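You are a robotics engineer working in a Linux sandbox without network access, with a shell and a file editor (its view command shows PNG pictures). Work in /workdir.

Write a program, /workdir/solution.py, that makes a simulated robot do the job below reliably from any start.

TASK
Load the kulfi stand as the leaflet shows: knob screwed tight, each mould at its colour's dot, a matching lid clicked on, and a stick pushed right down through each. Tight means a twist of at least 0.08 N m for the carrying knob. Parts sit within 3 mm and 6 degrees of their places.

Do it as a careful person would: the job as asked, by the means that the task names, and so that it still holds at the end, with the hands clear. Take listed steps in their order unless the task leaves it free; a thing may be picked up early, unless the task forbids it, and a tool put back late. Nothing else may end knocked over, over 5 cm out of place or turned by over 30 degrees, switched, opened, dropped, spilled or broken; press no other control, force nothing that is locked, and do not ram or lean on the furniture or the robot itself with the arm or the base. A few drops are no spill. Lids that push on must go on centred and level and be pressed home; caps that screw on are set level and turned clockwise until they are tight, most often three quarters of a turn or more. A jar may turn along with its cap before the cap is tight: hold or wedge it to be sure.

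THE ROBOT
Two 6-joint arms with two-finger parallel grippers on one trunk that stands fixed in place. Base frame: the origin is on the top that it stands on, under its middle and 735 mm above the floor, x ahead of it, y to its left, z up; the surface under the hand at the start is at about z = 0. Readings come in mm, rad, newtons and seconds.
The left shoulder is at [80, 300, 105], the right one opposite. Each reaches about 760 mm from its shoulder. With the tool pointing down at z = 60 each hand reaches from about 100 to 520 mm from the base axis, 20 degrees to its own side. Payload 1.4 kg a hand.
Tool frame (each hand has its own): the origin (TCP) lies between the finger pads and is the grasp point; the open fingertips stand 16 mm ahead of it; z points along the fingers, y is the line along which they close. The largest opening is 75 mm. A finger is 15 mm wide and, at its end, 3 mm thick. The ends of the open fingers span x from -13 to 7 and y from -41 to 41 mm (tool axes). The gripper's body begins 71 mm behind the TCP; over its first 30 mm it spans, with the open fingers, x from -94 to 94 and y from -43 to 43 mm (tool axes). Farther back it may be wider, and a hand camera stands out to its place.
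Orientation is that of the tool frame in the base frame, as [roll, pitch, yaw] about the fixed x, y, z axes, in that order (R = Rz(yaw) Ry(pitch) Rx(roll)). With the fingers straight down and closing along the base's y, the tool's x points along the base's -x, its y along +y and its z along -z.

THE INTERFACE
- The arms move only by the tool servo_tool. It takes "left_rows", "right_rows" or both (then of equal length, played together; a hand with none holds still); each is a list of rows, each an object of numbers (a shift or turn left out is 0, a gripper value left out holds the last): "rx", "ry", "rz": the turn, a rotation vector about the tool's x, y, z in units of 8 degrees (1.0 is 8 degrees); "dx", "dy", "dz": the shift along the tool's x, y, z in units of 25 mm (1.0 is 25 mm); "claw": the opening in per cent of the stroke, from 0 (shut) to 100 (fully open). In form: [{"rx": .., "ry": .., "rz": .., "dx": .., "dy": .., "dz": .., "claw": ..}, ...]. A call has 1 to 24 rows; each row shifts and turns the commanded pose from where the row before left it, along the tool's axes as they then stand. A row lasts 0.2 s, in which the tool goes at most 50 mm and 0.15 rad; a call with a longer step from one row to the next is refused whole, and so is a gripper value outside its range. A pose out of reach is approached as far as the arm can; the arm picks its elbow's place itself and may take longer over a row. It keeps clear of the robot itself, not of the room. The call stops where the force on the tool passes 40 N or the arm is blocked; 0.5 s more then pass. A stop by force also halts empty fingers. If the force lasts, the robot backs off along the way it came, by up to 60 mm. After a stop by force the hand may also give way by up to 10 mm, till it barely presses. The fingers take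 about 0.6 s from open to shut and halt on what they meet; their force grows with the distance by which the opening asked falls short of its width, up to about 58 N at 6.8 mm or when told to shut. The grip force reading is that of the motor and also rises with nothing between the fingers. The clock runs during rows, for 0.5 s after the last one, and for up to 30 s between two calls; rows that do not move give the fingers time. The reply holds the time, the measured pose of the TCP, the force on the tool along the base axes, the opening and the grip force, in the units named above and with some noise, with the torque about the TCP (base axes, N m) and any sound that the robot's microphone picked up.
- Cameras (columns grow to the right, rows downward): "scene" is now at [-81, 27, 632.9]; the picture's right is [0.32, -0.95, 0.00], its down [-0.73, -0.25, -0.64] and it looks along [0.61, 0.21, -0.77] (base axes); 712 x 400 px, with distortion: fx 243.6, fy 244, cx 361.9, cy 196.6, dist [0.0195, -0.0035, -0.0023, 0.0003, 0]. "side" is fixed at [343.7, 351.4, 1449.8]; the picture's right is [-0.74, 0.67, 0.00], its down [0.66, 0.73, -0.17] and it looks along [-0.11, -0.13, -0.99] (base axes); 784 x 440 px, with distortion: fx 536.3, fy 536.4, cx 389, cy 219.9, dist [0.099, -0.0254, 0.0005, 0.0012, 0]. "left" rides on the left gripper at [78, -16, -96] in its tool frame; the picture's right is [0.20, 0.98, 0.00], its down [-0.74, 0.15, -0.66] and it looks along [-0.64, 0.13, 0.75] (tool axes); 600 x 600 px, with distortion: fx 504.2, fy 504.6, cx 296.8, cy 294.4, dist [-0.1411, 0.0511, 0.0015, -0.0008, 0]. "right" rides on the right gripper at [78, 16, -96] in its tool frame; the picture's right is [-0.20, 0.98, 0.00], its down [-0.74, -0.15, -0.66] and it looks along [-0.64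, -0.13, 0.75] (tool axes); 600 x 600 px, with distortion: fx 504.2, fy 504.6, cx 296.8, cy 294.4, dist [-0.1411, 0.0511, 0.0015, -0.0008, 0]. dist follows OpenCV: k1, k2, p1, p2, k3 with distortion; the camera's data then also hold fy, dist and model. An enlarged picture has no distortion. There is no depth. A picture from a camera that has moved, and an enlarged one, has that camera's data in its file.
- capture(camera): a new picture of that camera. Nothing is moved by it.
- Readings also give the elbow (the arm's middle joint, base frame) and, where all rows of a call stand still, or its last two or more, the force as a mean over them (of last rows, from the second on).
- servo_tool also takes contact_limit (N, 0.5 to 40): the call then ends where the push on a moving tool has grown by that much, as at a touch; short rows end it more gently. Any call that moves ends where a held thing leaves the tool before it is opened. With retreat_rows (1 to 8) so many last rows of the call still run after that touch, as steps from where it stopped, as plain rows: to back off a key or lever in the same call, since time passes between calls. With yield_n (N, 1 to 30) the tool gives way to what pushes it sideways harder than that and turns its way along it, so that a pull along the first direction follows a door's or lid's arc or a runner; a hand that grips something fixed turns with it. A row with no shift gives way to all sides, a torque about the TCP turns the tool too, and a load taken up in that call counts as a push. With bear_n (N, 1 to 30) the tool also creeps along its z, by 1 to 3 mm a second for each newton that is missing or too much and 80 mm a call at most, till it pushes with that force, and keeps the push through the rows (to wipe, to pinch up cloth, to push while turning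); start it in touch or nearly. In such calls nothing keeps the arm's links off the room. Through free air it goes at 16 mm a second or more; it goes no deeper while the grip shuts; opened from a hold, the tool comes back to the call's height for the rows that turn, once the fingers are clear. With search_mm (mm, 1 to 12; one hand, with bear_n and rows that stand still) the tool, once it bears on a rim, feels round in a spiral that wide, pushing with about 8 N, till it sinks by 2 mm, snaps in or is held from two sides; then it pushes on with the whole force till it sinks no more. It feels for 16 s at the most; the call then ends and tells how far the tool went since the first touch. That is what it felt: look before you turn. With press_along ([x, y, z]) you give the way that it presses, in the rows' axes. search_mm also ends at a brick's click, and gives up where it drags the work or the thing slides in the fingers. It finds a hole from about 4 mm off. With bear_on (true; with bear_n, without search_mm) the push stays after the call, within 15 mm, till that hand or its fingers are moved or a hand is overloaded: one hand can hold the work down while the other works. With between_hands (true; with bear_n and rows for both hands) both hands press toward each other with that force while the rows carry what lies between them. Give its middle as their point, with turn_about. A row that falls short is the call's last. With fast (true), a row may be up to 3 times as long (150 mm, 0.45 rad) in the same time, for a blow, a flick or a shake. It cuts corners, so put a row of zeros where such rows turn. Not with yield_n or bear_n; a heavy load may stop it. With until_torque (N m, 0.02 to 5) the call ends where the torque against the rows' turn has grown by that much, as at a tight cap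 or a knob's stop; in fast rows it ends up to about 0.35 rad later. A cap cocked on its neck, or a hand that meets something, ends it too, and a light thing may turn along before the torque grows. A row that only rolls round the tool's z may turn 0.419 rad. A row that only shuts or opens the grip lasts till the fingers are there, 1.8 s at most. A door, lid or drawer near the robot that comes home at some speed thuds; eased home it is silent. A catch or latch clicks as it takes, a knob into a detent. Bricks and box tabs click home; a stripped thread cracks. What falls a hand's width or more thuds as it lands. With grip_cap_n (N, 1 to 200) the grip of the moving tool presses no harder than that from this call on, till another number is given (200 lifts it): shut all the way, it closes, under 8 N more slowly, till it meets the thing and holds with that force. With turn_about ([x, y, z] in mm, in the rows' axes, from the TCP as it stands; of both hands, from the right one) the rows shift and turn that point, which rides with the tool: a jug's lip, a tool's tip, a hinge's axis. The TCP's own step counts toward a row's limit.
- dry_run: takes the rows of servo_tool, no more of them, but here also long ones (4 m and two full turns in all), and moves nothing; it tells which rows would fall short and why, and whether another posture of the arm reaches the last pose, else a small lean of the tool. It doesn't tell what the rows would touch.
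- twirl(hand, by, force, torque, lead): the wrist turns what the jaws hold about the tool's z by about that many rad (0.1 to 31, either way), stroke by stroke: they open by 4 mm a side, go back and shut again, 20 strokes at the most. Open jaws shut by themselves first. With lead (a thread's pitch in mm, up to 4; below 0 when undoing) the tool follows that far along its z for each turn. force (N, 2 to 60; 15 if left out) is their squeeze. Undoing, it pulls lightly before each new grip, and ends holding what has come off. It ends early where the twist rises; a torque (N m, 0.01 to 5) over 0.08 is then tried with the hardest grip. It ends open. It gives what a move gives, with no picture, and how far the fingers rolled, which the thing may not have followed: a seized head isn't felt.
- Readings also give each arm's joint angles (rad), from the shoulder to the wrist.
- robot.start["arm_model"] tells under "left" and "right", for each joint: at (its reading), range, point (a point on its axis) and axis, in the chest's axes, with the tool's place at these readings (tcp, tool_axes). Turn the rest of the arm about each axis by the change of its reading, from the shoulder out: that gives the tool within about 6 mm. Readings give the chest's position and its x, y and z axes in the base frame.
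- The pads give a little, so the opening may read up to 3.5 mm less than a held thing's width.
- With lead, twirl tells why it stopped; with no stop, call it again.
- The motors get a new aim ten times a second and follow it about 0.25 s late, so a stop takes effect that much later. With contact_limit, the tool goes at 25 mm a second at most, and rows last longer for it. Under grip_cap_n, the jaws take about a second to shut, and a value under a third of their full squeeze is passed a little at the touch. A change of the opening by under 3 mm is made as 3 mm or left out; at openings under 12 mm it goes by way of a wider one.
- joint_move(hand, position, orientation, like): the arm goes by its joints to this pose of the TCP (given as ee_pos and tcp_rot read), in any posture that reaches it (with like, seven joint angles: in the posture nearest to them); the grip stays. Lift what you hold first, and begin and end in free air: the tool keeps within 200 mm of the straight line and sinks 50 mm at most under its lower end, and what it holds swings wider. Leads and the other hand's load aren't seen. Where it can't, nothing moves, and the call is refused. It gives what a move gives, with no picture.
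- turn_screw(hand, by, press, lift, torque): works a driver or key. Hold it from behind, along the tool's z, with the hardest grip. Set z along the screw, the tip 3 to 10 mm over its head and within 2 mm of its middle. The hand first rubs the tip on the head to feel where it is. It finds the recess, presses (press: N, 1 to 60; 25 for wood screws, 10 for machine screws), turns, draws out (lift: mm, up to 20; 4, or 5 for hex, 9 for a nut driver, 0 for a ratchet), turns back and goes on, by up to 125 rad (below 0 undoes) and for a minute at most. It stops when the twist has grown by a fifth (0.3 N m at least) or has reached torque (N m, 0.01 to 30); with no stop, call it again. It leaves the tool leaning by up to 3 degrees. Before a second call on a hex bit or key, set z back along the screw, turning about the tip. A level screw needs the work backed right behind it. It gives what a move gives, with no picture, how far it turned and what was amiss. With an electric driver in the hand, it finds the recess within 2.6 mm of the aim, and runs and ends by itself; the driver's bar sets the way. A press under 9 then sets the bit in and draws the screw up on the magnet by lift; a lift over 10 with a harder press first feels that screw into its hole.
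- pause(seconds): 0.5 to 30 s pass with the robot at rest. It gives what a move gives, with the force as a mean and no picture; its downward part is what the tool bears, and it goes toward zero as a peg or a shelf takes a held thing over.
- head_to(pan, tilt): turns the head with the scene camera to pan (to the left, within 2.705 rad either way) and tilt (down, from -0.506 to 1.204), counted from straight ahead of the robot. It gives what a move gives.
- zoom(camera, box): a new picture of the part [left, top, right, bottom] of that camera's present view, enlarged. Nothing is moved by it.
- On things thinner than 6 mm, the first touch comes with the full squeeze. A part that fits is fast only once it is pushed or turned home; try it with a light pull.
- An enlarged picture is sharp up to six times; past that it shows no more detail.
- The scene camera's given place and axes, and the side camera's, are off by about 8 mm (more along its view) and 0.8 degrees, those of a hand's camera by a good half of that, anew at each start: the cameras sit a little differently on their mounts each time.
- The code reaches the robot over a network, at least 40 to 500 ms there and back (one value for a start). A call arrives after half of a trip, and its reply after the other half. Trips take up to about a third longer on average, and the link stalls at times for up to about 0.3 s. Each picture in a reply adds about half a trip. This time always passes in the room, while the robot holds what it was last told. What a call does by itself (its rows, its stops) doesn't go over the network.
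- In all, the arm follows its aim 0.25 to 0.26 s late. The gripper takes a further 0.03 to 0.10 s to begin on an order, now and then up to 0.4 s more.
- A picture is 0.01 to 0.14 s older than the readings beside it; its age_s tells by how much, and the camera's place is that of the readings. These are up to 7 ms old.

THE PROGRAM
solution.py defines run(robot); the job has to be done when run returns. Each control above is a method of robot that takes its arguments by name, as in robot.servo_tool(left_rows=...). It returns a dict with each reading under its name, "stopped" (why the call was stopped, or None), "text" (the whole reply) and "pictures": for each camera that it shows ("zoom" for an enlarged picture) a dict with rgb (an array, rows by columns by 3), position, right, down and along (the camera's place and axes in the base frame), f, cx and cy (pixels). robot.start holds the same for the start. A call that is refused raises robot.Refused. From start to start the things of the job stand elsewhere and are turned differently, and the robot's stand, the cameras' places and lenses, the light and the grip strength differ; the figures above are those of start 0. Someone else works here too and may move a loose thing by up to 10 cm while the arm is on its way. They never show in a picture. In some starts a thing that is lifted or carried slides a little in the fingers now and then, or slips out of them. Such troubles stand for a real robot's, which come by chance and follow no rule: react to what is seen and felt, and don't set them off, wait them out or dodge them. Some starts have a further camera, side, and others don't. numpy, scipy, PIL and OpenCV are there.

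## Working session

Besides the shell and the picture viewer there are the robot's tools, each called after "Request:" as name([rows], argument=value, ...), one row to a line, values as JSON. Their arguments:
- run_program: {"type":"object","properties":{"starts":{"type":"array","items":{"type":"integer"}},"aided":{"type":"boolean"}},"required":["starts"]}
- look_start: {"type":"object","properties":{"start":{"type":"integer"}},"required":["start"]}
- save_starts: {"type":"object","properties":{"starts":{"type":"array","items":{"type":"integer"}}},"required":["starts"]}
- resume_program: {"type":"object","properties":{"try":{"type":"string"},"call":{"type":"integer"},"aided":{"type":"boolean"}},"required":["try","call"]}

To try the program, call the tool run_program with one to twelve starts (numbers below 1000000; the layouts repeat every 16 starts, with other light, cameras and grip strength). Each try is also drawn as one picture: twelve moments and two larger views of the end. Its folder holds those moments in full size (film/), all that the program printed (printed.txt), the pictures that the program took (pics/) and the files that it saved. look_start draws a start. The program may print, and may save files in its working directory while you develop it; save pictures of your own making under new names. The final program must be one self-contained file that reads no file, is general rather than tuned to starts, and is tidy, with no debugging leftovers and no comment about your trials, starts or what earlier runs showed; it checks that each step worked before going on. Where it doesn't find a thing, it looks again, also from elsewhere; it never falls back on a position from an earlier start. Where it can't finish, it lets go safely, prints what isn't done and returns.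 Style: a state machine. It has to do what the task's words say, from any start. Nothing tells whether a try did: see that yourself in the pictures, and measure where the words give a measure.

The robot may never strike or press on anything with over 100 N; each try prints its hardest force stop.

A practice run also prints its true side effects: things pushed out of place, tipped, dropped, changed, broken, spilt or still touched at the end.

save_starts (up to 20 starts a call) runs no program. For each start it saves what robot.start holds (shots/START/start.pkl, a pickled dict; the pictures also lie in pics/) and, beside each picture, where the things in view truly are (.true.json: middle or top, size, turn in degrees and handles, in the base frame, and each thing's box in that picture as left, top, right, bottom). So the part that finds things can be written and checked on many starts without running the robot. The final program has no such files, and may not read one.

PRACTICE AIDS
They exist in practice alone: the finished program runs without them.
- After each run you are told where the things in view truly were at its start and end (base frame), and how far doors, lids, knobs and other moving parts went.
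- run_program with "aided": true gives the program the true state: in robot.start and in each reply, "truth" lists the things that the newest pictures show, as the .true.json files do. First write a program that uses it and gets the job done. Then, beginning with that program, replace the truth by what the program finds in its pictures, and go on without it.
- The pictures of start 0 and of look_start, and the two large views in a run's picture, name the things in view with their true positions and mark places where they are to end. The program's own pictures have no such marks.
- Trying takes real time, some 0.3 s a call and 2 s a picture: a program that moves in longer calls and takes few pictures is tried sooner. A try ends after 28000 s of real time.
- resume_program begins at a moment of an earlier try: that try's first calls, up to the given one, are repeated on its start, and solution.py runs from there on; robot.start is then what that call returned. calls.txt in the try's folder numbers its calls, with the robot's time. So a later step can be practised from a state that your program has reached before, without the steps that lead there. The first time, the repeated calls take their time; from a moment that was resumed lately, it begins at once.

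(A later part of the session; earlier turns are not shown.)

```bash
cd /workdir; cat src/c_vis.py
```

```text
# ---------------------------------------------------------------- pictures

def camera_pose(picture):
    axes = np.column_stack([picture["right"], picture["down"], picture["along"]])
    return np.array(picture["position"], float), Rotation.from_matrix(axes).as_matrix()


def sample(image, pixels):
    """The image's values at an array of sub-pixel places; zero outside."""
    flat = np.clip(pixels, -9, 9999).reshape(-1, 2).astype(np.float32)
    grid = np.pad(flat, ((0, -len(flat) % 256 or 256), (0, 0))).reshape(-1, 256, 2)
    values = cv2.remap(image, grid, None, cv2.INTER_LINEAR)
    return values.reshape(grid.size // 2, -1)[:len(flat)].reshape(pixels.shape[:-1] + image.shape[2:])


def edge_field(image, blur):
    """Edge strength over the grain, as a vector at twice the edge normal's angle."""
    image = cv2.GaussianBlur(image, (0, 0), blur)
    gx, gy = cv2.Scharr(image, -1, 1, 0) / 32, cv2.Scharr(image, -1, 0, 1) / 32
    field = np.dstack([(gx * gx - gy * gy).sum(2), (2 * gx * gy).sum(2)])
    size = np.sqrt(np.linalg.norm(field, axis=2, keepdims=True))
    return field / (size + 1e-3) / max(np.median(size), 0.35)


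def doubled(normals):
    x, y = normals[..., 0], normals[..., 1]
    return np.stack([x * x - y * y, 2 * x * y], -1)


FINGER_Z = [-70, -50, -37, -20, 0, 16]
FINGER_BACK, FINGER_FRONT = [-94, -64, -49, -35, -18.5, -5], [12, 11, 10, 8, 6.5, 6]
FINGER_THICK = [35, 33, 23, 10, 5, 3]


def behind_fingers(points, eye, opening):
    """Which points the fingers hide from eye, all in the tool frame."""
    z = np.arange(-70.0, 18, 3)
    share = (z - eye[2]) / np.maximum(points[..., 2:] - eye[2], 1e-6)
    x = eye[0] + share * (points[..., :1] - eye[0])
    y = np.abs(eye[1] + share * (points[..., 1:2] - eye[1])) - opening / 2
    inside = ((x > np.interp(z, FINGER_Z, FINGER_BACK) - 2) & (x < np.interp(z, FINGER_Z, FINGER_FRONT) + 2)
              & ((y > 0) | (z < -69)) & (y < np.interp(z, FINGER_Z, FINGER_THICK) + 2))
    return (inside & (share < 0.97)).any(-1)


class View:
    """An undistorted picture with its camera's pose, its edges and its colours."""

    def __init__(self, picture, eye, frame, balance, hides=None):
        self.rgb = np.ascontiguousarray(picture["rgb"])
        self.focal, self.centre = picture["f"], np.array([picture["cx"], picture["cy"]])
        self.eye, self.frame, self.hides = eye, frame, hides
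        self.balance, self.masks, self.coarse = balance, {}, {}
        self.edges = (edge_field(self.tones(), 1.0) * 32).astype(np.int16)

    def tones(self):
        return np.sqrt(self.rgb.astype(np.float32) * 255)

    def depth(self, points):
        return np.maximum((points - self.eye) @ self.frame[:, 2], 1.0)

    def project(self, points):
        across = (points - self.eye) @ self.frame[:, :2]
        return across / self.depth(points)[..., None] * self.focal + self.centre

    def covers(self, points, border=3):
        pixels = self.project(points)
        size = np.array(self.rgb.shape[1::-1])
        return ((pixels > border) & (pixels < size - 1 - border)).all(-1)

    def shows(self, points):
        """Which points are in the picture and not behind the fingers."""
        seen = self.covers(points)
        return seen if self.hides is None else seen & ~self.hides(points)

    def normals(self, points, tangents):
        along = self.project(points + 0.05 * tangents) - self.project(points)
        return unit(along[..., ::-1] * [1, -1] + 1e-12)

    def mask(self, colour):
        """How well each pixel has this colour, from 0 to 1."""
        if colour.endswith("any"):
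            return np.max([self.mask(colour.replace("any", name)) for name in FLAVOURS], 0)
        if colour not in self.masks:
            smooth = cv2.GaussianBlur(self.rgb, (0, 0), 1.0).astype(np.float32) / 255
            smooth *= self.balance.astype(np.float32) ** (1 - np.minimum.reduce(cv2.split(smooth))[..., None] ** 4)
            hue, saturation, value = cv2.split(cv2.cvtColor(smooth, cv2.COLOR_RGB2HSV))
            masks = {"black": np.clip((0.42 - value) / 0.12, 0, 1) * (saturation * value < 0.09)}
            for name, (middle, width, palest, darkest) in TINTS.items():
                off = np.abs(np.abs(np.abs(hue - middle) - 180) - 180)
                masks[name] = np.clip((width - off) / 6, 0, 1) * np.clip((saturation - palest) / 0.12, 0, 1) * (value > darkest)
            self.masks = {name: (mask * 255).astype(np.uint8) for name, mask in masks.items()}
        return self.masks[colour] / np.float32(255)

    def paint(self, colour, points):
        return sample(self.mask(colour), self.project(points))

    def depth_map(self, cells, solid, step):
        """For each pixel the depth of the nearest solid one among cells step mm apart; zero at the fingers."""
        covered = self.covers(cells)
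        cells, depths = cells[covered], np.full(self.rgb.shape[:2], 1e4, np.float32)
        column, row = self.project(cells).astype(int).T
        np.minimum.at(depths, (row, column), np.where(solid[covered], self.depth(cells), 1e4) * self.shows(cells))
        size = 1 + int(step * self.focal / self.depth(cells).mean())
        return cv2.erode(depths, np.ones((size, size)))

    def read(self, image, depths, points):
        """The image's values at the points; zero where a point lies behind what the depth map holds."""
        pixels = self.project(points)
        return sample(image, pixels) * (self.depth(points) < sample(depths, pixels) + 8)

    def rough_edges(self, points, normals, grain):
        """Edge evidence from 0 to 1 for outlines that may be off by about grain mm."""
        level = max(0, int(round(2 * np.log2(grain * self.focal / self.depth(points).mean()))))
        shrink = 2 ** (-level / 2)
        if level not in self.coarse:
            small = cv2.resize(self.tones(), None, fx=shrink, fy=shrink, interpolation=cv2.INTER_AREA)
            field = edge_field(small, 0.8)
            self.coarse[level] = field / (np.linalg.norm(field, axis=2, keepdims=True) + 4)
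        field = sample(self.coarse[level], (self.project(points) + 0.5) * shrink - 0.5)
        return (field * doubled(normals)).sum(-1)

    def nearest_edges(self, pixels, normals, reach):
        """For each outline point the offset along its normal to the likeliest edge, and a weight."""
        steps = np.arange(-np.ceil(reach.max(initial=1)) - 2, np.ceil(reach.max(initial=1)) + 3)
        field = sample(self.edges, pixels[:, None] + normals[:, None] * steps[:, None]) / 32
        strength = (field * doubled(normals)[:, None]).sum(-1)
        before, middle, after = strength[:, :-2], strength[:, 1:-1], strength[:, 2:]
        peak = (middle >= before) & (middle > after) & (middle > 1.5)
        offset = steps[1:-1] + 0.5 * (before - after) / np.minimum(before - 2 * middle + after, -1e-6)
        nearness = np.exp(-0.5 * (offset / reach[:, None]) ** 2) * (np.abs(offset) < 1.5 * reach[:, None])
        merit = np.where(peak, middle / (np.abs(middle) + 6) * nearness, 0)
        best = np.arange(len(pixels)), merit.argmax(1)
        found = merit[best] > 0
        return np.where(found, offset[best], 0), found * np.clip((middle[best] - 1) / 4, 0, 1)


# ---------------------------------------------------------------- shapes

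def circle(radius, height, count, centre=(0, 0, 0)):
    """Points and tangents of a level circle."""
    angles = np.arange(count) * 2 * np.pi / count
    return heading(angles) * radius + UP * height + centre, heading(angles + np.pi / 2)


class Turned:
    """A part that is round about its z axis, given by the corners of its half section.

    rims are the corners that show as edges, sides the slopes that show as silhouettes,
    and skin two circles that have the part's colour.
    """

    spins = (0.0,)

    def __init__(self, name, colour, section, rims, sides, skin):
        self.name, self.colour, self.sides = name, colour, sides
        self.radius, self.height = np.max(section, 0)
        self.middle, self.envelope = UP * self.height / 2, np.vstack(sides).T[::-1]
        rings = [circle(r, h, int(np.clip(4 * r, 16, 64))) for r, h in rims]
        points, tangents = (np.vstack(part) for part in zip(*rings))
        self.points = points * self.bulge(points)
        ahead = points + 0.01 * tangents
        self.tangents = unit(ahead * self.bulge(ahead) - self.points)
        self.skin = np.vstack([circle(r, h, 6)[0] for r, h in skin])
        self.hull = np.vstack([circle(r, h, 4 + int(r / 2))[0] for (r0, h0), (r1, h1) in sides
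                               for r, h in np.linspace((r0, h0), (r1, h1), 2 + int((h1 - h0) / 12))])
        solid = np.zeros((int(self.height * 10) + 21, int(self.radius * 10) + 11), np.uint8)
        corners = [(round(r * 10) if r else -9, round(h * 10) + 10) for r, h in section]
        cv2.fillPoly(solid, [np.array(corners, np.int32)], 1)
        self.solid = cv2.erode(solid, np.ones((5, 5), np.uint8))

    def bulge(self, points):
        """The factors by which the real surface lies out from the round one."""
        return 1.0

    def distance(self, x, y, z):
        """Roughly how far points in the part's frame are from it."""
        radius = np.interp(z, *self.envelope)
        return np.maximum(np.hypot(x, y) - radius - 0.5, np.abs(z - self.height / 2) - self.height / 2)

    def contains(self, points):
        points = points / self.bulge(points)
        row = np.clip(points[..., 2] * 10 + 10.5, 0, self.solid.shape[0] - 1).astype(int)
        column = np.minimum(np.hypot(points[..., 0], points[..., 1]) * 10 + 0.5, self.solid.shape[1] - 1)
        return self.solid[row, column.astype(int)] > 0

    def outline(self, eye):
        """Points and tangents of the rims and silhouettes seen from eye, in the part's frame."""
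        points, tangents = [self.points], [self.tangents]
        for (r0, h0), (r1, h1) in self.sides:
            cosine = (r0 + (r1 - r0) / (h1 - h0) * (eye[2] - h0)) / max(np.hypot(eye[0], eye[1]), 1e-6)
            count = max(4, int((h1 - h0) / 2))
            for sign in (-1, 1) if abs(cosine) < 1 else ():
                out = heading(np.arctan2(eye[1], eye[0]) + sign * np.arccos(cosine))
                start, run = out * r0 + UP * h0, out * (r1 - r0) + UP * (h1 - h0)
                line = start + np.outer((np.arange(count) + 0.5) / count, run)
                points.append(line * self.bulge(line))
                tangents.append(np.tile(unit(run), (count, 1)))
        points, tangents = np.vstack(points), np.vstack(tangents)
        rays = points[:, None] + unit(eye - points)[:, None] * np.geomspace(0.6, 110, 24)[:, None]
        seen = ~self.contains(rays).any(1)
        return points[seen], tangents[seen]


class Lobed(Turned):
    """The knob, whose head has eight lobes."""

    spins = (0.0, 15 * DEG, 30 * DEG)

    def bulge(self, points):
        wave = np.cos(8 * np.arctan2(points[..., 1:2], points[..., :1])) * (points[..., 2:] > 17.5)
        return 1 + wave * [0.049, 0.049, 0]


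class Lines:
    """A shape whose outline is the same from all sides."""

    name = "lines"  #dev
    spins = (0.0,)

    def __init__(self, lines, middle=(0, 0, 0)):
        self.points, self.tangents = (np.vstack(part) for part in zip(*lines))
        self.middle = np.array(middle, float)

    def outline(self, eye):
        return self.points, self.tangents


class Stand(Lines):
    """The stand's deck: six dots and six rings, about the point where the post leaves it."""

    COLOURS = FLAVOURS * 2
    radius, height = 94.0, POST_TOP - DECK

    def __init__(self):
        spokes = heading(np.arange(6) * np.pi / 3)
        self.dots, self.rings = spokes * DOT_CIRCLE, spokes * RING_CIRCLE
        circles = [circle(9.45, 0, 36, dot) for dot in self.dots]
        circles += [circle(r, -0.5, 30, ring) for ring in self.rings for r in (19.3, 25.5)]
        super().__init__(circles + [circle(41.8, 0, 36), circle(93.7, -45, 48), circle(1.8, self.height, 12)])

    def distance(self, x, y, z):
        """Roughly how far points in the stand's frame are from its base, cups, rings, deck and post."""
        out, angle = np.hypot(x, y), (np.arctan2(y, x) + np.pi / 6) % (np.pi / 3) - np.pi / 6
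        ring, level = np.hypot(out * np.cos(angle) - RING_CIRCLE, out * np.sin(angle)), np.abs(z + 3.5) - 2.5
        pieces = [(out - self.radius, z + 45), (np.abs(ring - 16) - 2, z + 36), (np.abs(ring - 22.4) - 3.2, level),
                  (out - 42, level), (out - 5, z - self.height)]
        return np.max(pieces, 1).min(0)


class Fingers(Lines):
    """The silhouettes of the wide open fingertips, in the tool frame."""

    EDGES = [((-4, 0, 16), (4.8, 0, 16)), ((-6.2, 0, 14.8), (-22, 0, -4.2)), ((6, 3, 13.5), (6, 6.6, -9)),
             ((6, 1.1, 15.7), (6, 2.3, 15.7))]

    def __init__(self):
        lines = [np.linspace(a, b, 14) + [0, 37.45, 0] for a, b in self.EDGES]
        lines += [line * [1, -1, 1] for line in lines]
        super().__init__([(line, unit(np.gradient(line, axis=0))) for line in lines])


LID = Turned(
    "lid", "any",
    [(4.15, 11), (22, 11), (22, 0), (24.5, 0), (24.5, 13), (9, 13), (9, 18), (6.6, 18), (4.15, 15.5)],
    rims=[(24.5, 0), (24.5, 13), (9, 13), (9, 18), (6.6, 18), (4.15, 15.5)],
    sides=[((24.5, 0), (24.5, 13))], skin=[(14, 12), (21, 7)])
MOULD = Turned(
    "mould", "any",
    [(0, 0), (12.2, 0), (20.8, 74.5), (20.8, 90), (19.6, 90), (19.6, 88), (7.2, 88), (4.4, 85.1),
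     (4.4, 10), (0, 10)],
    rims=[(12.2, 0), (20.8, 90), (19.6, 90), (19.5, 88), (7.2, 88), (4.4, 85.1)],
    sides=[((12.2, 0), (20.8, 74.5)), ((20.8, 74.5), (20.8, 90))], skin=[(16, 84), (12, 60)])
KNOB = Lobed(
    "knob", "black",
    [(0, 0), (8, 0), (8, 18), (14.35, 18), (14.35, 31), (11.45, 34), (0, 34)],
    rims=[(8, 0), (14.35, 18), (14.35, 31), (11.45, 34)],
    sides=[((8, 0), (8, 17)), ((14.35, 18), (14.35, 31))], skin=[(9, 25), (4, 10)])
STICK = Turned(
    "stick", "wood",
    [(0, 0), (2.2, 0), (3.5, 2.5), (3.5, 112.5), (2.2, 115), (0, 115)],
    rims=[(2.2, 0), (2.2, 115)],
    sides=[((3.5, 2.5), (3.5, 112.5))], skin=[(1, 58), (1, 76), (1, 93), (1, 110)])
STAND = Stand()
FINGERS = Fingers()


@dataclass
class Pose:
    """Where a shape is: its origin, its axes, and how much of its outline the picture bore out."""

    origin: np.ndarray
    frame: np.ndarray
    support: float = 0.0

    @property
    def axis(self):
        return self.frame[:, 2]

    def at(self, height):
        return self.origin + self.axis * height

    def raised(self, height):
        return Pose(self.origin + UP * height, self.frame)

    def world(self, points):
        return points @ self.frame.T + self.origin

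    def local(self, points):
        return (points - self.origin) @ self.frame


def carried(hold, tcp, frame):
    """The pose of a part that lies at hold in a tool with this pose."""
    return Pose(tcp + frame @ hold.origin, frame @ hold.frame, hold.support)


def aligned(pose, frame):
    """The same place and axis as pose, with the spin about the axis taken from frame."""
    return Pose(pose.origin, swing(frame[:, 2], pose.axis) @ frame, pose.support)


def flipped(shape, pose):
    """The same place with the shape's ends swapped."""
    return Pose(pose.at(shape.height), pose.frame * [1, -1, -1], pose.support)


def fallen(pose):
    return lean(pose.axis) > 20 * DEG


def upright(origin):
    return Pose(np.array(origin, float), np.eye(3))


def visible_outline(view, shape, pose, hidden):
    points, tangents = shape.outline(pose.local(view.eye))
    points, tangents = pose.world(points), tangents @ pose.frame.T
    seen = view.shows(points)
    if hidden is not None:
        seen &= ~hidden(points, view.eye)
    return points[seen], tangents[seen]


def fit(views, shape, guess, spread, hidden=None, reaches=(2.5, 1.8, 1.2, 0.8, 0.5, 0.4), start=None):
    """Move a shape from the guess until its outline lies on the edges of the views.

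    spread tells how far the guess is trusted: level and upward in mm, the lean and perhaps the yaw in rad.
    hidden(points, eye) tells which points other things cover.
    """
    trust = np.diag(1 / np.array([*spread, 1.0])[[0, 0, 1, 2, 2, 3]] ** 2)
    pose = start or guess
    moved = np.r_[pose.world(shape.middle) - guess.world(shape.middle), np.cross(guess.axis, pose.axis)]
    for reach in reaches:
        pivot, columns = pose.world(shape.middle), []
        for view in views:
            points, tangents = visible_outline(view, shape, pose, hidden)
            if len(points) < 12:
                continue
            pixels, normals = view.project(points), view.normals(points, tangents)
            scale = view.focal / view.depth(points)
            offsets, weights = view.nearest_edges(pixels, normals, np.maximum(reach * scale, 1.2))
            inward = -(normals * (pixels - view.centre)).sum(1) / view.focal
            slopes = np.column_stack([normals, inward]) @ view.frame.T
            columns.append((np.hstack([slopes, np.cross(points - pivot, slopes)]),
                            offsets / scale, weights, np.maximum(0.3, 1 / scale)))
        if not columns:
            return Pose(guess.origin, guess.frame, 0.0)
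        slopes, offsets, weights, tolerance = (np.concatenate(part) for part in zip(*columns))
        step = np.zeros(6)
        for _ in range(4):
            misses = (offsets - slopes @ step) / np.maximum(reach / 2, tolerance / 2)
            weighted = slopes.T * (weights / (1 + misses ** 2) / (2 * tolerance) ** 2)
            step = np.linalg.solve(weighted @ slopes + trust, weighted @ offsets - trust @ moved)
        moved += step
        rotation = turn(step[3:])
        support = np.mean(weights * (np.abs(offsets - slopes @ step) < tolerance))
        pose = Pose(pivot + step[:3] + rotation @ (pose.origin - pivot), rotation @ pose.frame, support)
    return pose


def best_fit(view, shape, guess, spread, hidden=None, enough=0.85):
    """A fit that starts afresh from places near by while it may have caught neighbouring edges."""
    starts = [Pose(guess.origin, guess.frame @ turn(UP * spin)) for spin in shape.spins]
    best = max((fit([view], shape, start, spread, hidden) for start in starts), key=lambda p: p.support)
    outward = best.world(shape.middle) - view.eye
    for nudge in (view.frame[:, 1] * 1.4, outward * 0.04, view.frame[:, 0] * 1.4):
        for origin in (best.origin + nudge, best.origin - nudge):
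            if 0.25 < best.support < enough:
                other = fit([view], shape, guess, spread, hidden, (1.2, 0.8, 0.6, 0.4), Pose(origin, best.frame))
                best = max(best, other, key=lambda p: p.support)
    return best


def grid_around(centre, radius, step):
    line = np.arange(-np.ceil(radius / step), np.ceil(radius / step) + 1) * step
    x, y = (a.ravel() for a in np.meshgrid(line, line))
    return (np.column_stack([x, y, 0 * x]) + centre)[np.hypot(x, y) <= radius + step / 2]


def scan(view, mask, shape, frame, places, hidden):
    """A rough score from 0 to 1 for the shape with these axes and its origin at each place on the mask."""
    scores = np.zeros(len(places))
    skin = shape.skin @ frame.T
    likely = np.flatnonzero(sample(mask, view.project(places[:, None] + skin[::5])).max(1) > 0.3)
    likely = likely[sample(mask, view.project(places[likely, None] + skin)).mean(1) > 0.4]
    tiles = np.unique((places[likely, :2] - places[:, :2].min(0)) // 40, axis=0, return_inverse=True)[1]
    for tile in np.unique(tiles):
        members = likely[tiles.ravel() == tile]
        middle = Pose(places[members].mean(0), frame)
        points, tangents = visible_outline(view, shape, middle, hidden)
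        if len(points) < 30:
            continue
        shifted = points + (places[members] - middle.origin)[:, None]
        evidence = view.rough_edges(shifted, view.normals(points, tangents), 1.2)
        scores[members] = evidence.sum(1) / (len(points) + 20)
    return scores


def find_stand(view, centre, radius):
    """The stand's pose from its coloured dots, or None."""
    places = grid_around(np.array([centre[0], centre[1], DECK]), radius, 4.0)
    best, guess = 0.0, None
    for yaw in np.arange(0, np.pi, 8 * DEG):
        frame = turn(UP * yaw)
        score = np.zeros(len(places))
        for dot, colour in zip(STAND.dots @ frame.T, STAND.COLOURS):
            score += view.paint(colour, places[:, None] + dot + circle(5, 0, 3)[0]).mean(1)
            score -= view.paint(colour, places[:, None] + dot * [[0.3], [1.6]]).mean(1)
        if score.max() > best:
            best, guess = score.max(), Pose(places[score.argmax()], frame)
    if best < 2.2:
        return None
    pose = fit([view], STAND, guess, (30, 30, 8 * DEG, 8 * DEG), reaches=(5, 4, 3, 2.5, 2, 1.5, 1, 0.7, 0.5, 0.4))
    return pose if pose.support > 0.4 else None
```

```bash
cd /workdir; cat src/g_look.py; cat dev/x0.py
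```

```text
# ---------------------------------------------------------------- finding things

COUNTS = {KNOB: 1, MOULD: 6, LID: 6, STICK: 6}


def resting_ways(shape, usual):
    """(axes, height of the middle) for the ways in which a part stands, or else may lean or lie."""
    if usual:
        levels = (0, BOARD) if shape is LID else (BOARD,) if shape is STICK else (BOARD, 0)
        return [(np.eye(3), level + shape.height / 2) for level in levels]
    tilt, height, count = {LID: (25, 19, 8), MOULD: (83.5, 22, 24), KNOB: (72, 17, 16), STICK: (90, HOLDER + 3.5, 48)}[shape]
    ways = [(tilt, height, count)] + [(5, BOARD + STICK.height / 2, 8)] * (shape is STICK)
    return [(turn(heading(angle) * tilt * DEG), height)
            for tilt, height, count in ways for angle in np.arange(count) * 2 * np.pi / count]


def directions(count):
    """Unit vectors that are spread evenly all round."""
    z = np.linspace(1, -1, 2 * count + 1)[1::2, None]
    return heading(np.arange(count) * np.pi * (3 - 5 ** 0.5)) * np.sqrt(1 - z ** 2) + UP * z


class Eyes:
    """Finds, measures and keeps track of the stand and the parts."""

    def __init__(self, robot, room, arms):
        self.robot, self.room, self.arms = robot, room, arms
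        self.head = Head(robot)
        self.calibration = Calibration(room, [*arms, self.head])

    def stand_in(self, view, centre, radius):
        """The stand as the view shows it, turned to match what is known of it."""
        pose = find_stand(view, centre, radius)
        if pose and self.room.stand and pose.frame[:, 0] @ self.room.stand.frame[:, 0] < 0:
            pose.frame = pose.frame @ turn(UP * np.pi)
        SHOW(view, [(STAND, pose)], 'stand')  #dev
        return pose

    def register(self, arm, point, size=170):
        """Measure the stand with all that is fitted in it from where the hand is now; returns the view.

        The joints have some play, so only what one picture shows is exactly placed against each other.
        The parts have some play in the stand too, so each is then fitted by itself.
        """
        room, view = self.room, arm.look(point, size)
        things = [(STAND, STAND, room.stand)] + [(part, part.shape, part.pose) for part in room.parts if part.done]
        lines = {thing: visible_outline(view, shape, pose, room.cover(thing)) for thing, shape, pose in things}
        pieces = {thing: Lines([line], line[0].mean(0)) for thing, line in lines.items() if len(line[0]) > 20}
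        sizes = np.array([len(piece.points) for piece in pieces.values()])
        best = 0.0, None, None
        for yaw in (0, -4, 4, -8, 8, -12, -16, -20, -25):
            if best[0] < (0.55 if abs(yaw) < 5 else 0.45):
                rotation = turn(UP * yaw * DEG)
                guess = Pose(room.stand.origin - rotation @ room.stand.origin, rotation)
                whole = best_fit(view, Lines(lines.values(), point), guess, (2.5, 1.5, 0.05 * DEG, 0.4 * DEG), enough=0.6)
                moves = {thing: best_fit(view, piece, whole, (1, 0.4, (0.05 if thing is STAND else 0.3) * DEG, 0.1 * DEG), enough=0.6)
                         for thing, piece in pieces.items()}
                support = sizes @ [move.support for move in moves.values()] / (sizes.sum() + 20)
                support -= 0.008 * angle_between(whole.frame, np.eye(3)) / DEG
                best = max(best, (support, whole, moves), key=lambda found: found[0])
        support, whole, moves = best
        DEV['reg'] = support, whole and whole.support  #dev
        if support < 0.33:
            raise Trouble("the stand is not as it was")
        SHOW(view, [(Lines(lines.values(), point), whole)], f'register {support:.2f} yaw {whole.frame[1, 0] / DEG:.2f}', None, upright((0, 0, 0)))  #dev
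        moves = {thing: move for thing, move in moves.items() if move.support > min(0.5, support)}
        rest = [move.world(pieces[thing].points) - whole.world(pieces[thing].points) for thing, move in moves.items()]
        room.shift_stand(replace(whole, origin=whole.origin + np.vstack(rest).mean(0)), moves)
        return view

    def relocate(self):
        """Look from the head whether the stand has been moved."""
        room = self.room
        view = self.head.look(room.stand.origin, 420)
        pose = self.stand_in(view, room.stand.origin, 130)
        if pose and (gap(pose.origin, room.stand.origin) > 6 or angle_between(pose.frame, room.stand.frame) > 5 * DEG):
            rotation = turn(UP * np.arctan2(*(pose.frame @ room.stand.frame.T)[1::-1, 0]))
            room.shift_stand(Pose((pose.origin - rotation @ room.stand.origin) * [1, 1, 0], rotation))

    def audit(self, views):
        """Measure the topmost part at each place of the stand, and look for the next one in its seat."""
        room = self.room
        for ring in range(POST + 1):
            shapes = (KNOB,) if ring == POST else (MOULD, LID, STICK)
            stack = [part for shape in shapes if (part := room.in_ring(shape, ring))]
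            if stack:
                self.reassess(views, stack[-1])
            for shape in shapes[len(stack):][:1]:
                if all(part.done for part in stack) and self.missing(shape) > 0:
                    colour = STAND.COLOURS[ring] if shape.colour == "any" else shape.colour
                    self.look_in_seat(views, Part(shape, colour, room.seat(shape, ring), ring))

    def look_in_seat(self, views, part):
        """Admit a part that has fallen into its place, or part of the way."""
        seat = part.pose
        for rise in range(0, 30 if part.shape is not STICK else 90, 4):
            part.pose = seat.raised(rise)
            found = [pose for view in views if (pose := self.witness(view, part))]
            if len(found) > 1 and (part.shape is not STICK or any(self.shows_end(view, found[0]) for view in views)):
                part.pose = max(found, key=lambda pose: pose.support)
                return self.admit(part)

    def reassess(self, views, part):
        """Measure a part in the stand; it is lost if the views should show it and don't."""
        spread = (2, 1.5, 1 * DEG) if part.done else (4, 5, 4 * DEG)
        views = [view for view in views if self.in_sight(view, part, 0.6)]
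        found = [pose for view in views if (pose := self.measure(view, part, 5, spread))]
        if found:
            fits = [Part(part.shape, part.colour, aligned(pose, part.pose.frame), part.ring) for pose in found]
            best = max(fits, key=lambda fit: (self.room.sits(fit, 1), fit.pose.support))
            LOG('audit', str(part), len(found), self.room.offset(best))  #dev
            if not (part.done and self.room.sits(best, 2)):
                part.pose, part.done = best.pose, False
            if self.room.offset(part)[0] > 9:
                part.ring, part.home = None, False
        elif len(views) > 1 and not part.done:
            part.lose()

    def cover(self, shape, pose, *ignore):
        """What hides a part; one that stands as high as the boards may be in a holder."""
        racked = shape in (MOULD, STICK) and abs(pose.origin[2] - BOARD) < 6 and lean(pose.axis) < 10 * DEG
        return self.room.cover(*ignore, below=HOLDER if racked else -np.inf)

    def measure(self, view, part, radius, spread, sinks=(0,)):
        """The part's pose if the view shows it within radius of its place, or lower by one of sinks."""
        guess = part.pose
        hidden = self.cover(part.shape, guess, part)
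        places = np.vstack([grid_around(guess.origin - UP * sink, radius, 2.0) for sink in sinks])
        scores = scan(view, view.mask(part.shape.colour), part.shape, guess.frame, places, hidden)

        def fitted(start):
            """A merit and a pose; a stick keeps its place along its length unless one of its ends shows."""
            found = best_fit(view, part.shape, start, spread, hidden)
            if part.shape is STICK and not self.shows_end(view, found, part):
                return found.support - 0.15, replace(found, origin=found.at((guess.origin - found.origin) @ found.axis))
            return found.support, found

        (merit, pose), lead = fitted(guess), places[scores.argmax()]
        if scores.max() > 0.1 and merit < 0.93 and np.linalg.norm(lead - pose.origin) > 2:
            pose = max((merit, pose), fitted(Pose(lead, guess.frame)), key=lambda pair: pair[0])[1]
        colour = self.colour(view, part.shape, pose)
        faint = any(arm.load is part for arm in self.arms) or part.shape is STICK and fallen(pose)
        enough = 0.4 if faint else 0.5
        good = pose.support > enough if colour == part.colour else pose.support > 0.75 and colour is None
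        SHOW(view, [(part.shape, pose)], f'{part} {good}', hidden, guess)  #dev
        return pose if good else None

    def in_sight(self, view, part, share=0.85):
        points = part.pose.world(part.shape.hull)
        points = points[part.pose.local(points)[:, 2] > part.shape.height - 30]
        return (view.shows(points) & ~self.room.cover(part)(points, view.eye)).mean() > share

    def review(self, view, shapes, radius):
        """Measure the loose parts that the view should show, and return those that it does."""
        seen = []
        for part in self.room.parts:
            if part.shape in shapes and part.ring is None and not part.lost and self.in_sight(view, part):
                pose = self.measure(view, part, radius, self.resting(part, 10))
                part.lost = pose is None
                if pose:
                    part.pose = pose
                    seen.append(part)
        return seen

    @staticmethod
    def resting(part, level):
        """How far a resting part may be from where it is thought to be, for a fit."""
        if part.shape is STICK:
            return level, 1.5, 1.5 * DEG
        return level, level, (1.5 if lean(part.pose.axis) < 7 * DEG else 4) * DEG

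    @staticmethod
    def colour(view, shape, pose):
        skin = pose.world(shape.skin)
        skin = skin[view.shows(skin)]
        names = FLAVOURS if shape.colour == "any" else [shape.colour]
        shares = {name: view.paint(name, skin).sum() / max(len(skin), 1) for name in names}
        best = max(shares, key=shares.get)
        return best if shares[best] > 0.3 else None

    def shows_end(self, view, pose, *ignore):
        """Whether a stick ends where it should; the edges of other wooden things run on."""
        points, tangents = visible_outline(view, STICK, pose, self.cover(STICK, pose, *ignore))
        edges = view.nearest_edges(view.project(points), view.normals(points, tangents), np.ones(len(points)))[1]
        heights = pose.local(points)[:, 2]
        return any(end.sum() > 5 and edges[end].mean() > 0.7 for end in (heights < 2.4, heights > STICK.height - 2.4))

    def missing(self, shape):
        return COUNTS[shape] - sum(not part.lost for part in self.room.all(shape))

    def overview(self):
        """Pictures of the whole table from the head."""
        return [self.head.look(np.array([270.0, y, 40]), 360) for y in (-330, -110, 110, 340)]

    def explained(self, view, shape):
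        """The pixels that known parts of this shape's sort of colour take up."""
        mask = np.zeros(view.rgb.shape[:2], np.float32)
        for part in self.room.parts:
            hull = part.pose.world(part.shape.hull)
            if not part.lost and part.shape.colour == shape.colour and view.covers(hull).any():
                cv2.fillConvexPoly(mask, cv2.convexHull(view.project(hull).clip(-2000, 2000).astype(np.int32)), 1)
        return mask

    def unexplained(self, view, shape, colour, near=None):
        """The pixels that have this colour in full, and that no known part accounts for.

        Given a point that it is near, wood counts only where it is as thin as a stick.
        """
        mask = view.mask(f"full {colour}" if shape.colour == "any" else colour)
        if shape is STICK and near is not None:
            width = int(15 * view.focal / max(view.depth(near), 80)) + 1
            mask = cv2.morphologyEx(mask, cv2.MORPH_TOPHAT, np.ones((width, width))) * (1 - view.mask("full orange"))
        return mask * (1 - self.explained(view, shape))

    def resting_leads(self, views, shape, usual):
        """The likeliest poses of unknown parts that rest on a level top, each with the view that shows it best."""
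        cells = np.stack(np.meshgrid(np.arange(40, 500, 2.5), np.arange(-520, 620, 2.5), [0.0]), -1).reshape(-1, 3)
        cells, leads = cells[self.room.fence(cells) > -5], []
        if shape is STICK and not usual:
            cells = cells[self.room.distance(cells + 20 * UP, [STAND, *self.room.parts]) < 0]
        masks = [self.unexplained(view, shape, shape.colour) for view in views]
        steep = [np.flatnonzero(view.covers(cells + 25 * UP, -60) & (unit(view.eye - cells)[:, 2] > 0.5)) for view in views]
        for frame, height in resting_ways(shape, usual) if len(cells) else ():
            origin = UP * height - frame @ shape.middle
            places, hidden = cells + origin, self.cover(shape, Pose(origin, frame))
            scores = np.zeros((len(views), len(places)))
            for score, view, mask, shown in zip(scores, views, masks, steep):
                if len(shown):
                    score[shown] = scan(view, mask, shape, frame, places[shown], hidden)
            total = np.sort(scores, 0)[-3:].clip(0).sum(0) * (scores.max(0) > 0.26)
            for _ in range(16 if usual else 5):
                best = total.argmax()
                if total[best] > 0:
                    leads.append((total[best], Pose(places[best], frame), views[scores[:, best].argmax()]))
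                    total[np.linalg.norm(places - places[best], axis=1) < 9 + shape.radius / 2] = 0
        for _, guess, view in sorted(leads, key=lambda lead: -lead[0])[:40]:
            spread = (2, 1.5, 1.5 * DEG) if shape is STICK and not fallen(guess) else (8, 6, (2 if usual else 12) * DEG)
            if not self.taken(view, shape, guess):
                pose = best_fit(view, shape, guess, spread, self.cover(shape, guess))
                if pose.support > 0.5:
                    yield pose, view, spread

    def stray_leads(self, views, shape, colour, centre):
        """Poses at any lean and height near the centre, where a part would fill unexplained colour in the views."""
        cells = np.vstack([grid_around(centre * [1, 1, 0] + UP * z, 130, 4.0) for z in range(4, 170, 4)])
        solid, maps, votes = self.room.distance(cells, beyond=2.0) < 1, [], []
        views = [view for view in views if view.covers(cells[::50]).mean() > 0.2]
        for view in views:
            sign = self.unexplained(view, shape, colour, centre) + view.mask(colour) - 1
            maps.append((sign, view.depth_map(cells, solid, 4.0)))
            blur = view.focal / view.depth(centre) * shape.radius / 3
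            votes.append(view.read(cv2.GaussianBlur(sign + sign.clip(0), (0, 0), blur), maps[-1][1], cells))
        total = np.sum(votes, 0) * (np.sum(np.array(votes) > 0.3, 0) > 1) * (self.room.fence(cells) > 0)
        cells, leads = cells[np.argsort(-total)[:min(400, (total > 0).sum())]], []
        points = (shape.hull - shape.middle)[::len(shape.hull) // 23] * 0.9

        def filling(middles, frame):
            score, spots = 0, middles[..., None, :] + points @ frame.T
            for view, (sign, depths) in zip(views, maps):
                facing = abs(unit(view.eye - centre) @ frame[:, 2])
                area = np.pi * shape.radius * facing + 2 * shape.height * np.sqrt(1 - facing ** 2)
                score += area * view.read(sign, depths, spots).mean(-1)
            return score * (spots[..., 2].min(-1) > -4)

        for axis in directions(800 if shape is STICK else 160) if len(cells) else ():
            if axis[2] > 0 or shape is not STICK:
                frame = swing(UP, axis)
                scores = filling(cells, frame)
                leads.append((scores.max(), Pose(cells[scores.argmax()] - frame @ shape.middle, frame)))
        spread, hidden = (8, 8, 15 * DEG), self.room.cover()
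        guesses = [guess for score, guess in sorted(leads, key=lambda lead: -lead[0])[:8] if score > 0]
        for shift in (-8, -4, 4, 8) * (shape is STICK):
            guesses += [Pose(guess.at(shift), guess.frame) for guess in guesses[:2]]
        if shape is not STICK:
            guesses += [flipped(shape, guess) for guess in guesses[:4]]
        poses = [fit(views, shape, guess, spread, hidden, (5, 4, 3, 2.5, 1.8, 1.2, 0.8, 0.6)) for guess in guesses]
        poses.sort(key=lambda pose: -filling(pose.world(shape.middle), pose.frame) * (pose.support + (shape is STICK)))
        for pose in poses[:4]:
            if pose.support > 0.25:
                yield pose, max(views, key=lambda view: len(visible_outline(view, shape, pose, hidden)[0])), spread

    def witness(self, view, part):
        """The part's pose as the view shows it, if enough of it is in view and near its place."""
        shape, pose = part.shape, part.pose
        shown = visible_outline(view, shape, pose, self.cover(shape, pose))[0]
        if len(shown) < 0.45 * len(shape.outline(pose.local(view.eye))[0]):
            return None
        found = self.measure(view, part, 5, (2, 1.5, 1 * DEG))
        if not found or np.linalg.norm(found.world(shape.middle) - pose.world(shape.middle)) > 8:
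            return None
        if shape is STICK:
            core = view.project(found.at(np.c_[10:111:10]))
            if fallen(found) and sample(self.unexplained(view, shape, "wood", found.origin), core).mean() > 0.55:
                return found
            return found if found.support > 0.72 and sample(self.explained(view, shape), core[4:]).mean() < 0.55 else None
        return found if found.support > 0.62 else None

    def discover(self, shape, leads, views, needed=2):
        """Add the leads that are borne out from enough places; returns where others may lie."""
        hints = []
        while self.missing(shape) > 0 and (lead := next(leads, None)):
            pose, view, spread = lead
            part = Part(shape, self.colour(view, shape, pose), pose)
            if not part.colour or self.taken(view, shape, pose):
                continue
            witnesses = {other: found for other in views if (found := self.witness(other, part))}
            count = len({tuple(np.round(other.eye / 20)) for other in witnesses})
            if shape is STICK and not (fallen(pose) and count > 2 or any(self.shows_end(*w) for w in witnesses.items())):
                continue
            SHOW(view, [(shape, pose)], f'discover {part} {count}', self.cover(shape, pose))  #dev
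            if count >= needed:
                part.pose = fit(witnesses, shape, pose, spread, self.cover(shape, pose), (2.5, 1.8, 1.2, 0.8, 0.6))
                self.admit(part)
            elif count and all(gap(hint, pose.world(shape.middle)) > 25 for hint in hints):
                hints.append(pose.world(shape.middle))
        return hints

    def census(self, views, others=(), centre=None):
        """Add the missing parts that the views show, however they rest; returns places worth a look."""
        everything, hints = [*views, *others], []
        for stage in ("usual", "stray", "unusual"):
            for shape in COUNTS:
                if stage != "stray":
                    sources = [self.resting_leads(views, shape, stage == "usual")]
                else:
                    sources = [self.stray_leads(everything, shape, colour, centre)
                               for colour in self.lacking(shape) if centre is not None]
                hints += [(shape, hint) for leads in sources for hint in self.discover(shape, leads, everything)]
        return [place for shape, place in hints if self.missing(shape) > 0] + self.glimpses(views)

    def lacking(self, shape):
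        """The colours in which a part of this shape is missing."""
        colours = FLAVOURS if shape.colour == "any" else [shape.colour]
        found = [part.colour for part in self.room.all(shape) if not part.lost]
        return [colour for colour in colours if found.count(colour) < COUNTS[shape] / len(colours)]

    def glimpses(self, views):
        """Places where the views show some of the colour of a missing lid or mould."""
        cells, room = self.room.cells() + 20 * UP, self.room
        if self.missing(LID) <= 0 and self.missing(MOULD) <= 0:
            return []
        seen = sum(cv2.erode(sample(self.unexplained(view, LID, "any"), view.project(cells)), np.ones((4, 4)))
                   * (unit(view.eye - cells)[..., 2] > 0.5) for view in views)
        seen *= (room.fence(cells) > 15) & (room.distance(cells, room.holders) > 12)
        count, _, stats, centres = cv2.connectedComponentsWithStats((seen > 0.5).astype(np.uint8))
        largest = sorted(range(1, count), key=lambda i: -stats[i, cv2.CC_STAT_AREA])[:3]
        return [cells[int(centres[i, 1]), int(centres[i, 0])] for i in largest]

    def complete(self):
        return all(self.missing(shape) <= 0 for shape in COUNTS)

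    def taken(self, view, shape, pose):
        """Whether known parts fill this place, or cover it in the view."""
        core = np.array([pose.at(shape.height * share) for share in (0.35, 0.5, 0.75)])
        if self.room.distance(core, self.room.holders).min() < min(shape.radius - 4, 3):
            return True
        return self.room.cover()(pose.world(shape.skin), view.eye).mean() > 0.5

    def admit(self, found):
        """Take a newly found part for a lost one of its kind, or add it."""
        alike = [part for part in self.room.all(found.shape) if part.colour == found.colour]
        lost = [part for part in alike if part.lost]
        if lost:
            part = min(lost, key=lambda part: gap(part.pose.origin, found.pose.origin))
            part.pose, part.ring, part.lost, part.done = found.pose, found.ring, False, False
        elif len(alike) < (2 if found.colour in FLAVOURS else COUNTS[found.shape]):
            self.room.parts.append(found)

    def vantage(self, arm, point, azimuth, tilt=15 * DEG, height=175.0):
        """Bring the hand camera to a new place where it sees the point well, from about this direction.

        The fingers stay above any part that is not found yet; only the right hand comes near the sticks.
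        """
        turns, tilts, rolls, rays, heights = (a.ravel() for a in np.meshgrid(
            np.arange(-120, 121, 15) * DEG, np.arange(-10, 46, 5) * DEG, np.array([0, 14]) * DEG,
            np.array([16, 21, 27, 34]) * DEG, height + np.array([-70, -35, 0, 20, 45])))
        outward = np.cross(unit((point - arm.chain.base) * [1, 1, 0]), UP)
        frames = turn(np.outer(rolls, outward)) @ tool_frame(azimuth + turns, tilts)
        lens, aside = frames @ arm.mount.origin, np.full(len(rays), -arm.mount.origin[1] / 200)
        sights = np.einsum("nij,nj->ni", frames, np.column_stack([-np.sin(rays), aside, np.cos(rays)]))
        tcp = point - lens + sights * ((heights + lens[:, 2] - point[2]) / sights[:, 2])[:, None]
        q, slack = arm.postures(tcp, frames)
        cost = (np.abs(turns) + 2 * (np.abs(tilts - tilt) + rolls + np.abs(rays - 21 * DEG))) / DEG
        cost += np.abs(heights - height) / 2
        cost += 90 * (np.linalg.norm(tcp + lens - Pose(*arm.pose).world(arm.mount.origin), axis=1) < 30)
        unseen = [shape.height for shape in COUNTS if self.missing(shape) > 0 and (shape is not STICK or arm.hand == "right")]
        able = np.flatnonzero((slack > 0.06) & (heights > BOARD + max(unseen, default=0) + 35) & (sights[:, 2] < -0.3))
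        able = able[np.argsort(cost[able])][:800]
        able = able[arm.clearance(q[able], arm.STROKE) > 18] if len(able) else able
        if not len(able):
            return False
        blind = arm.sight(tcp[able], frames[able], point + 25 * UP, [STAND]) < 3
        arm.travel(q[able[np.argmin(cost[able] + 60 * blind)]], None if arm.load else arm.STROKE)
        return True


exec(open('/workdir/dev/w0.py').read())
def drilljob(run):
    n=[l.split('|')[0] for l in open(folder(run)+'/log.txt') if 'DRILL snap' in l][0]; return at(run,int(n))
def mkview(job,d):
    v=View(dict(rgb=cv2.imdecode(d['rgb'],1),f=d['f'],cx=d['c'][0],cy=d['c'][1]),d['eye'],d['frame'],np.ones(3))
    if d['hand']:
        arm=getattr(job,d['hand']); tool=Pose(*arm.chain.forward(d['state']+arm.errors[:6])); lens=arm.lens(arm.errors).origin
        v.hides=lambda p:behind_fingers(tool.local(p),lens,d['opening'])
    return v
def drill(run): return [(int(f[-6:-4]),pickle.load(open(f,'rb'))) for f in sorted(glob.glob(folder(run)+'/drill/*.pkl'))]
def tile(ims,cols,h,name='/tmp/a.png'):
    ims=[cv2.resize(i,(h*i.shape[1]//i.shape[0],h),interpolation=cv2.INTER_AREA) for i in ims]; w=max(i.shape[1] for i in ims)
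    ims=[np.pad(i,((0,0),(0,w-i.shape[1]),(0,0))) for i in ims]; ims+=[ims[0]*0]*(-len(ims)%cols)
    cv2.imwrite(name,np.vstack([np.hstack(ims[i:i+cols]) for i in range(0,len(ims),cols)]))
```

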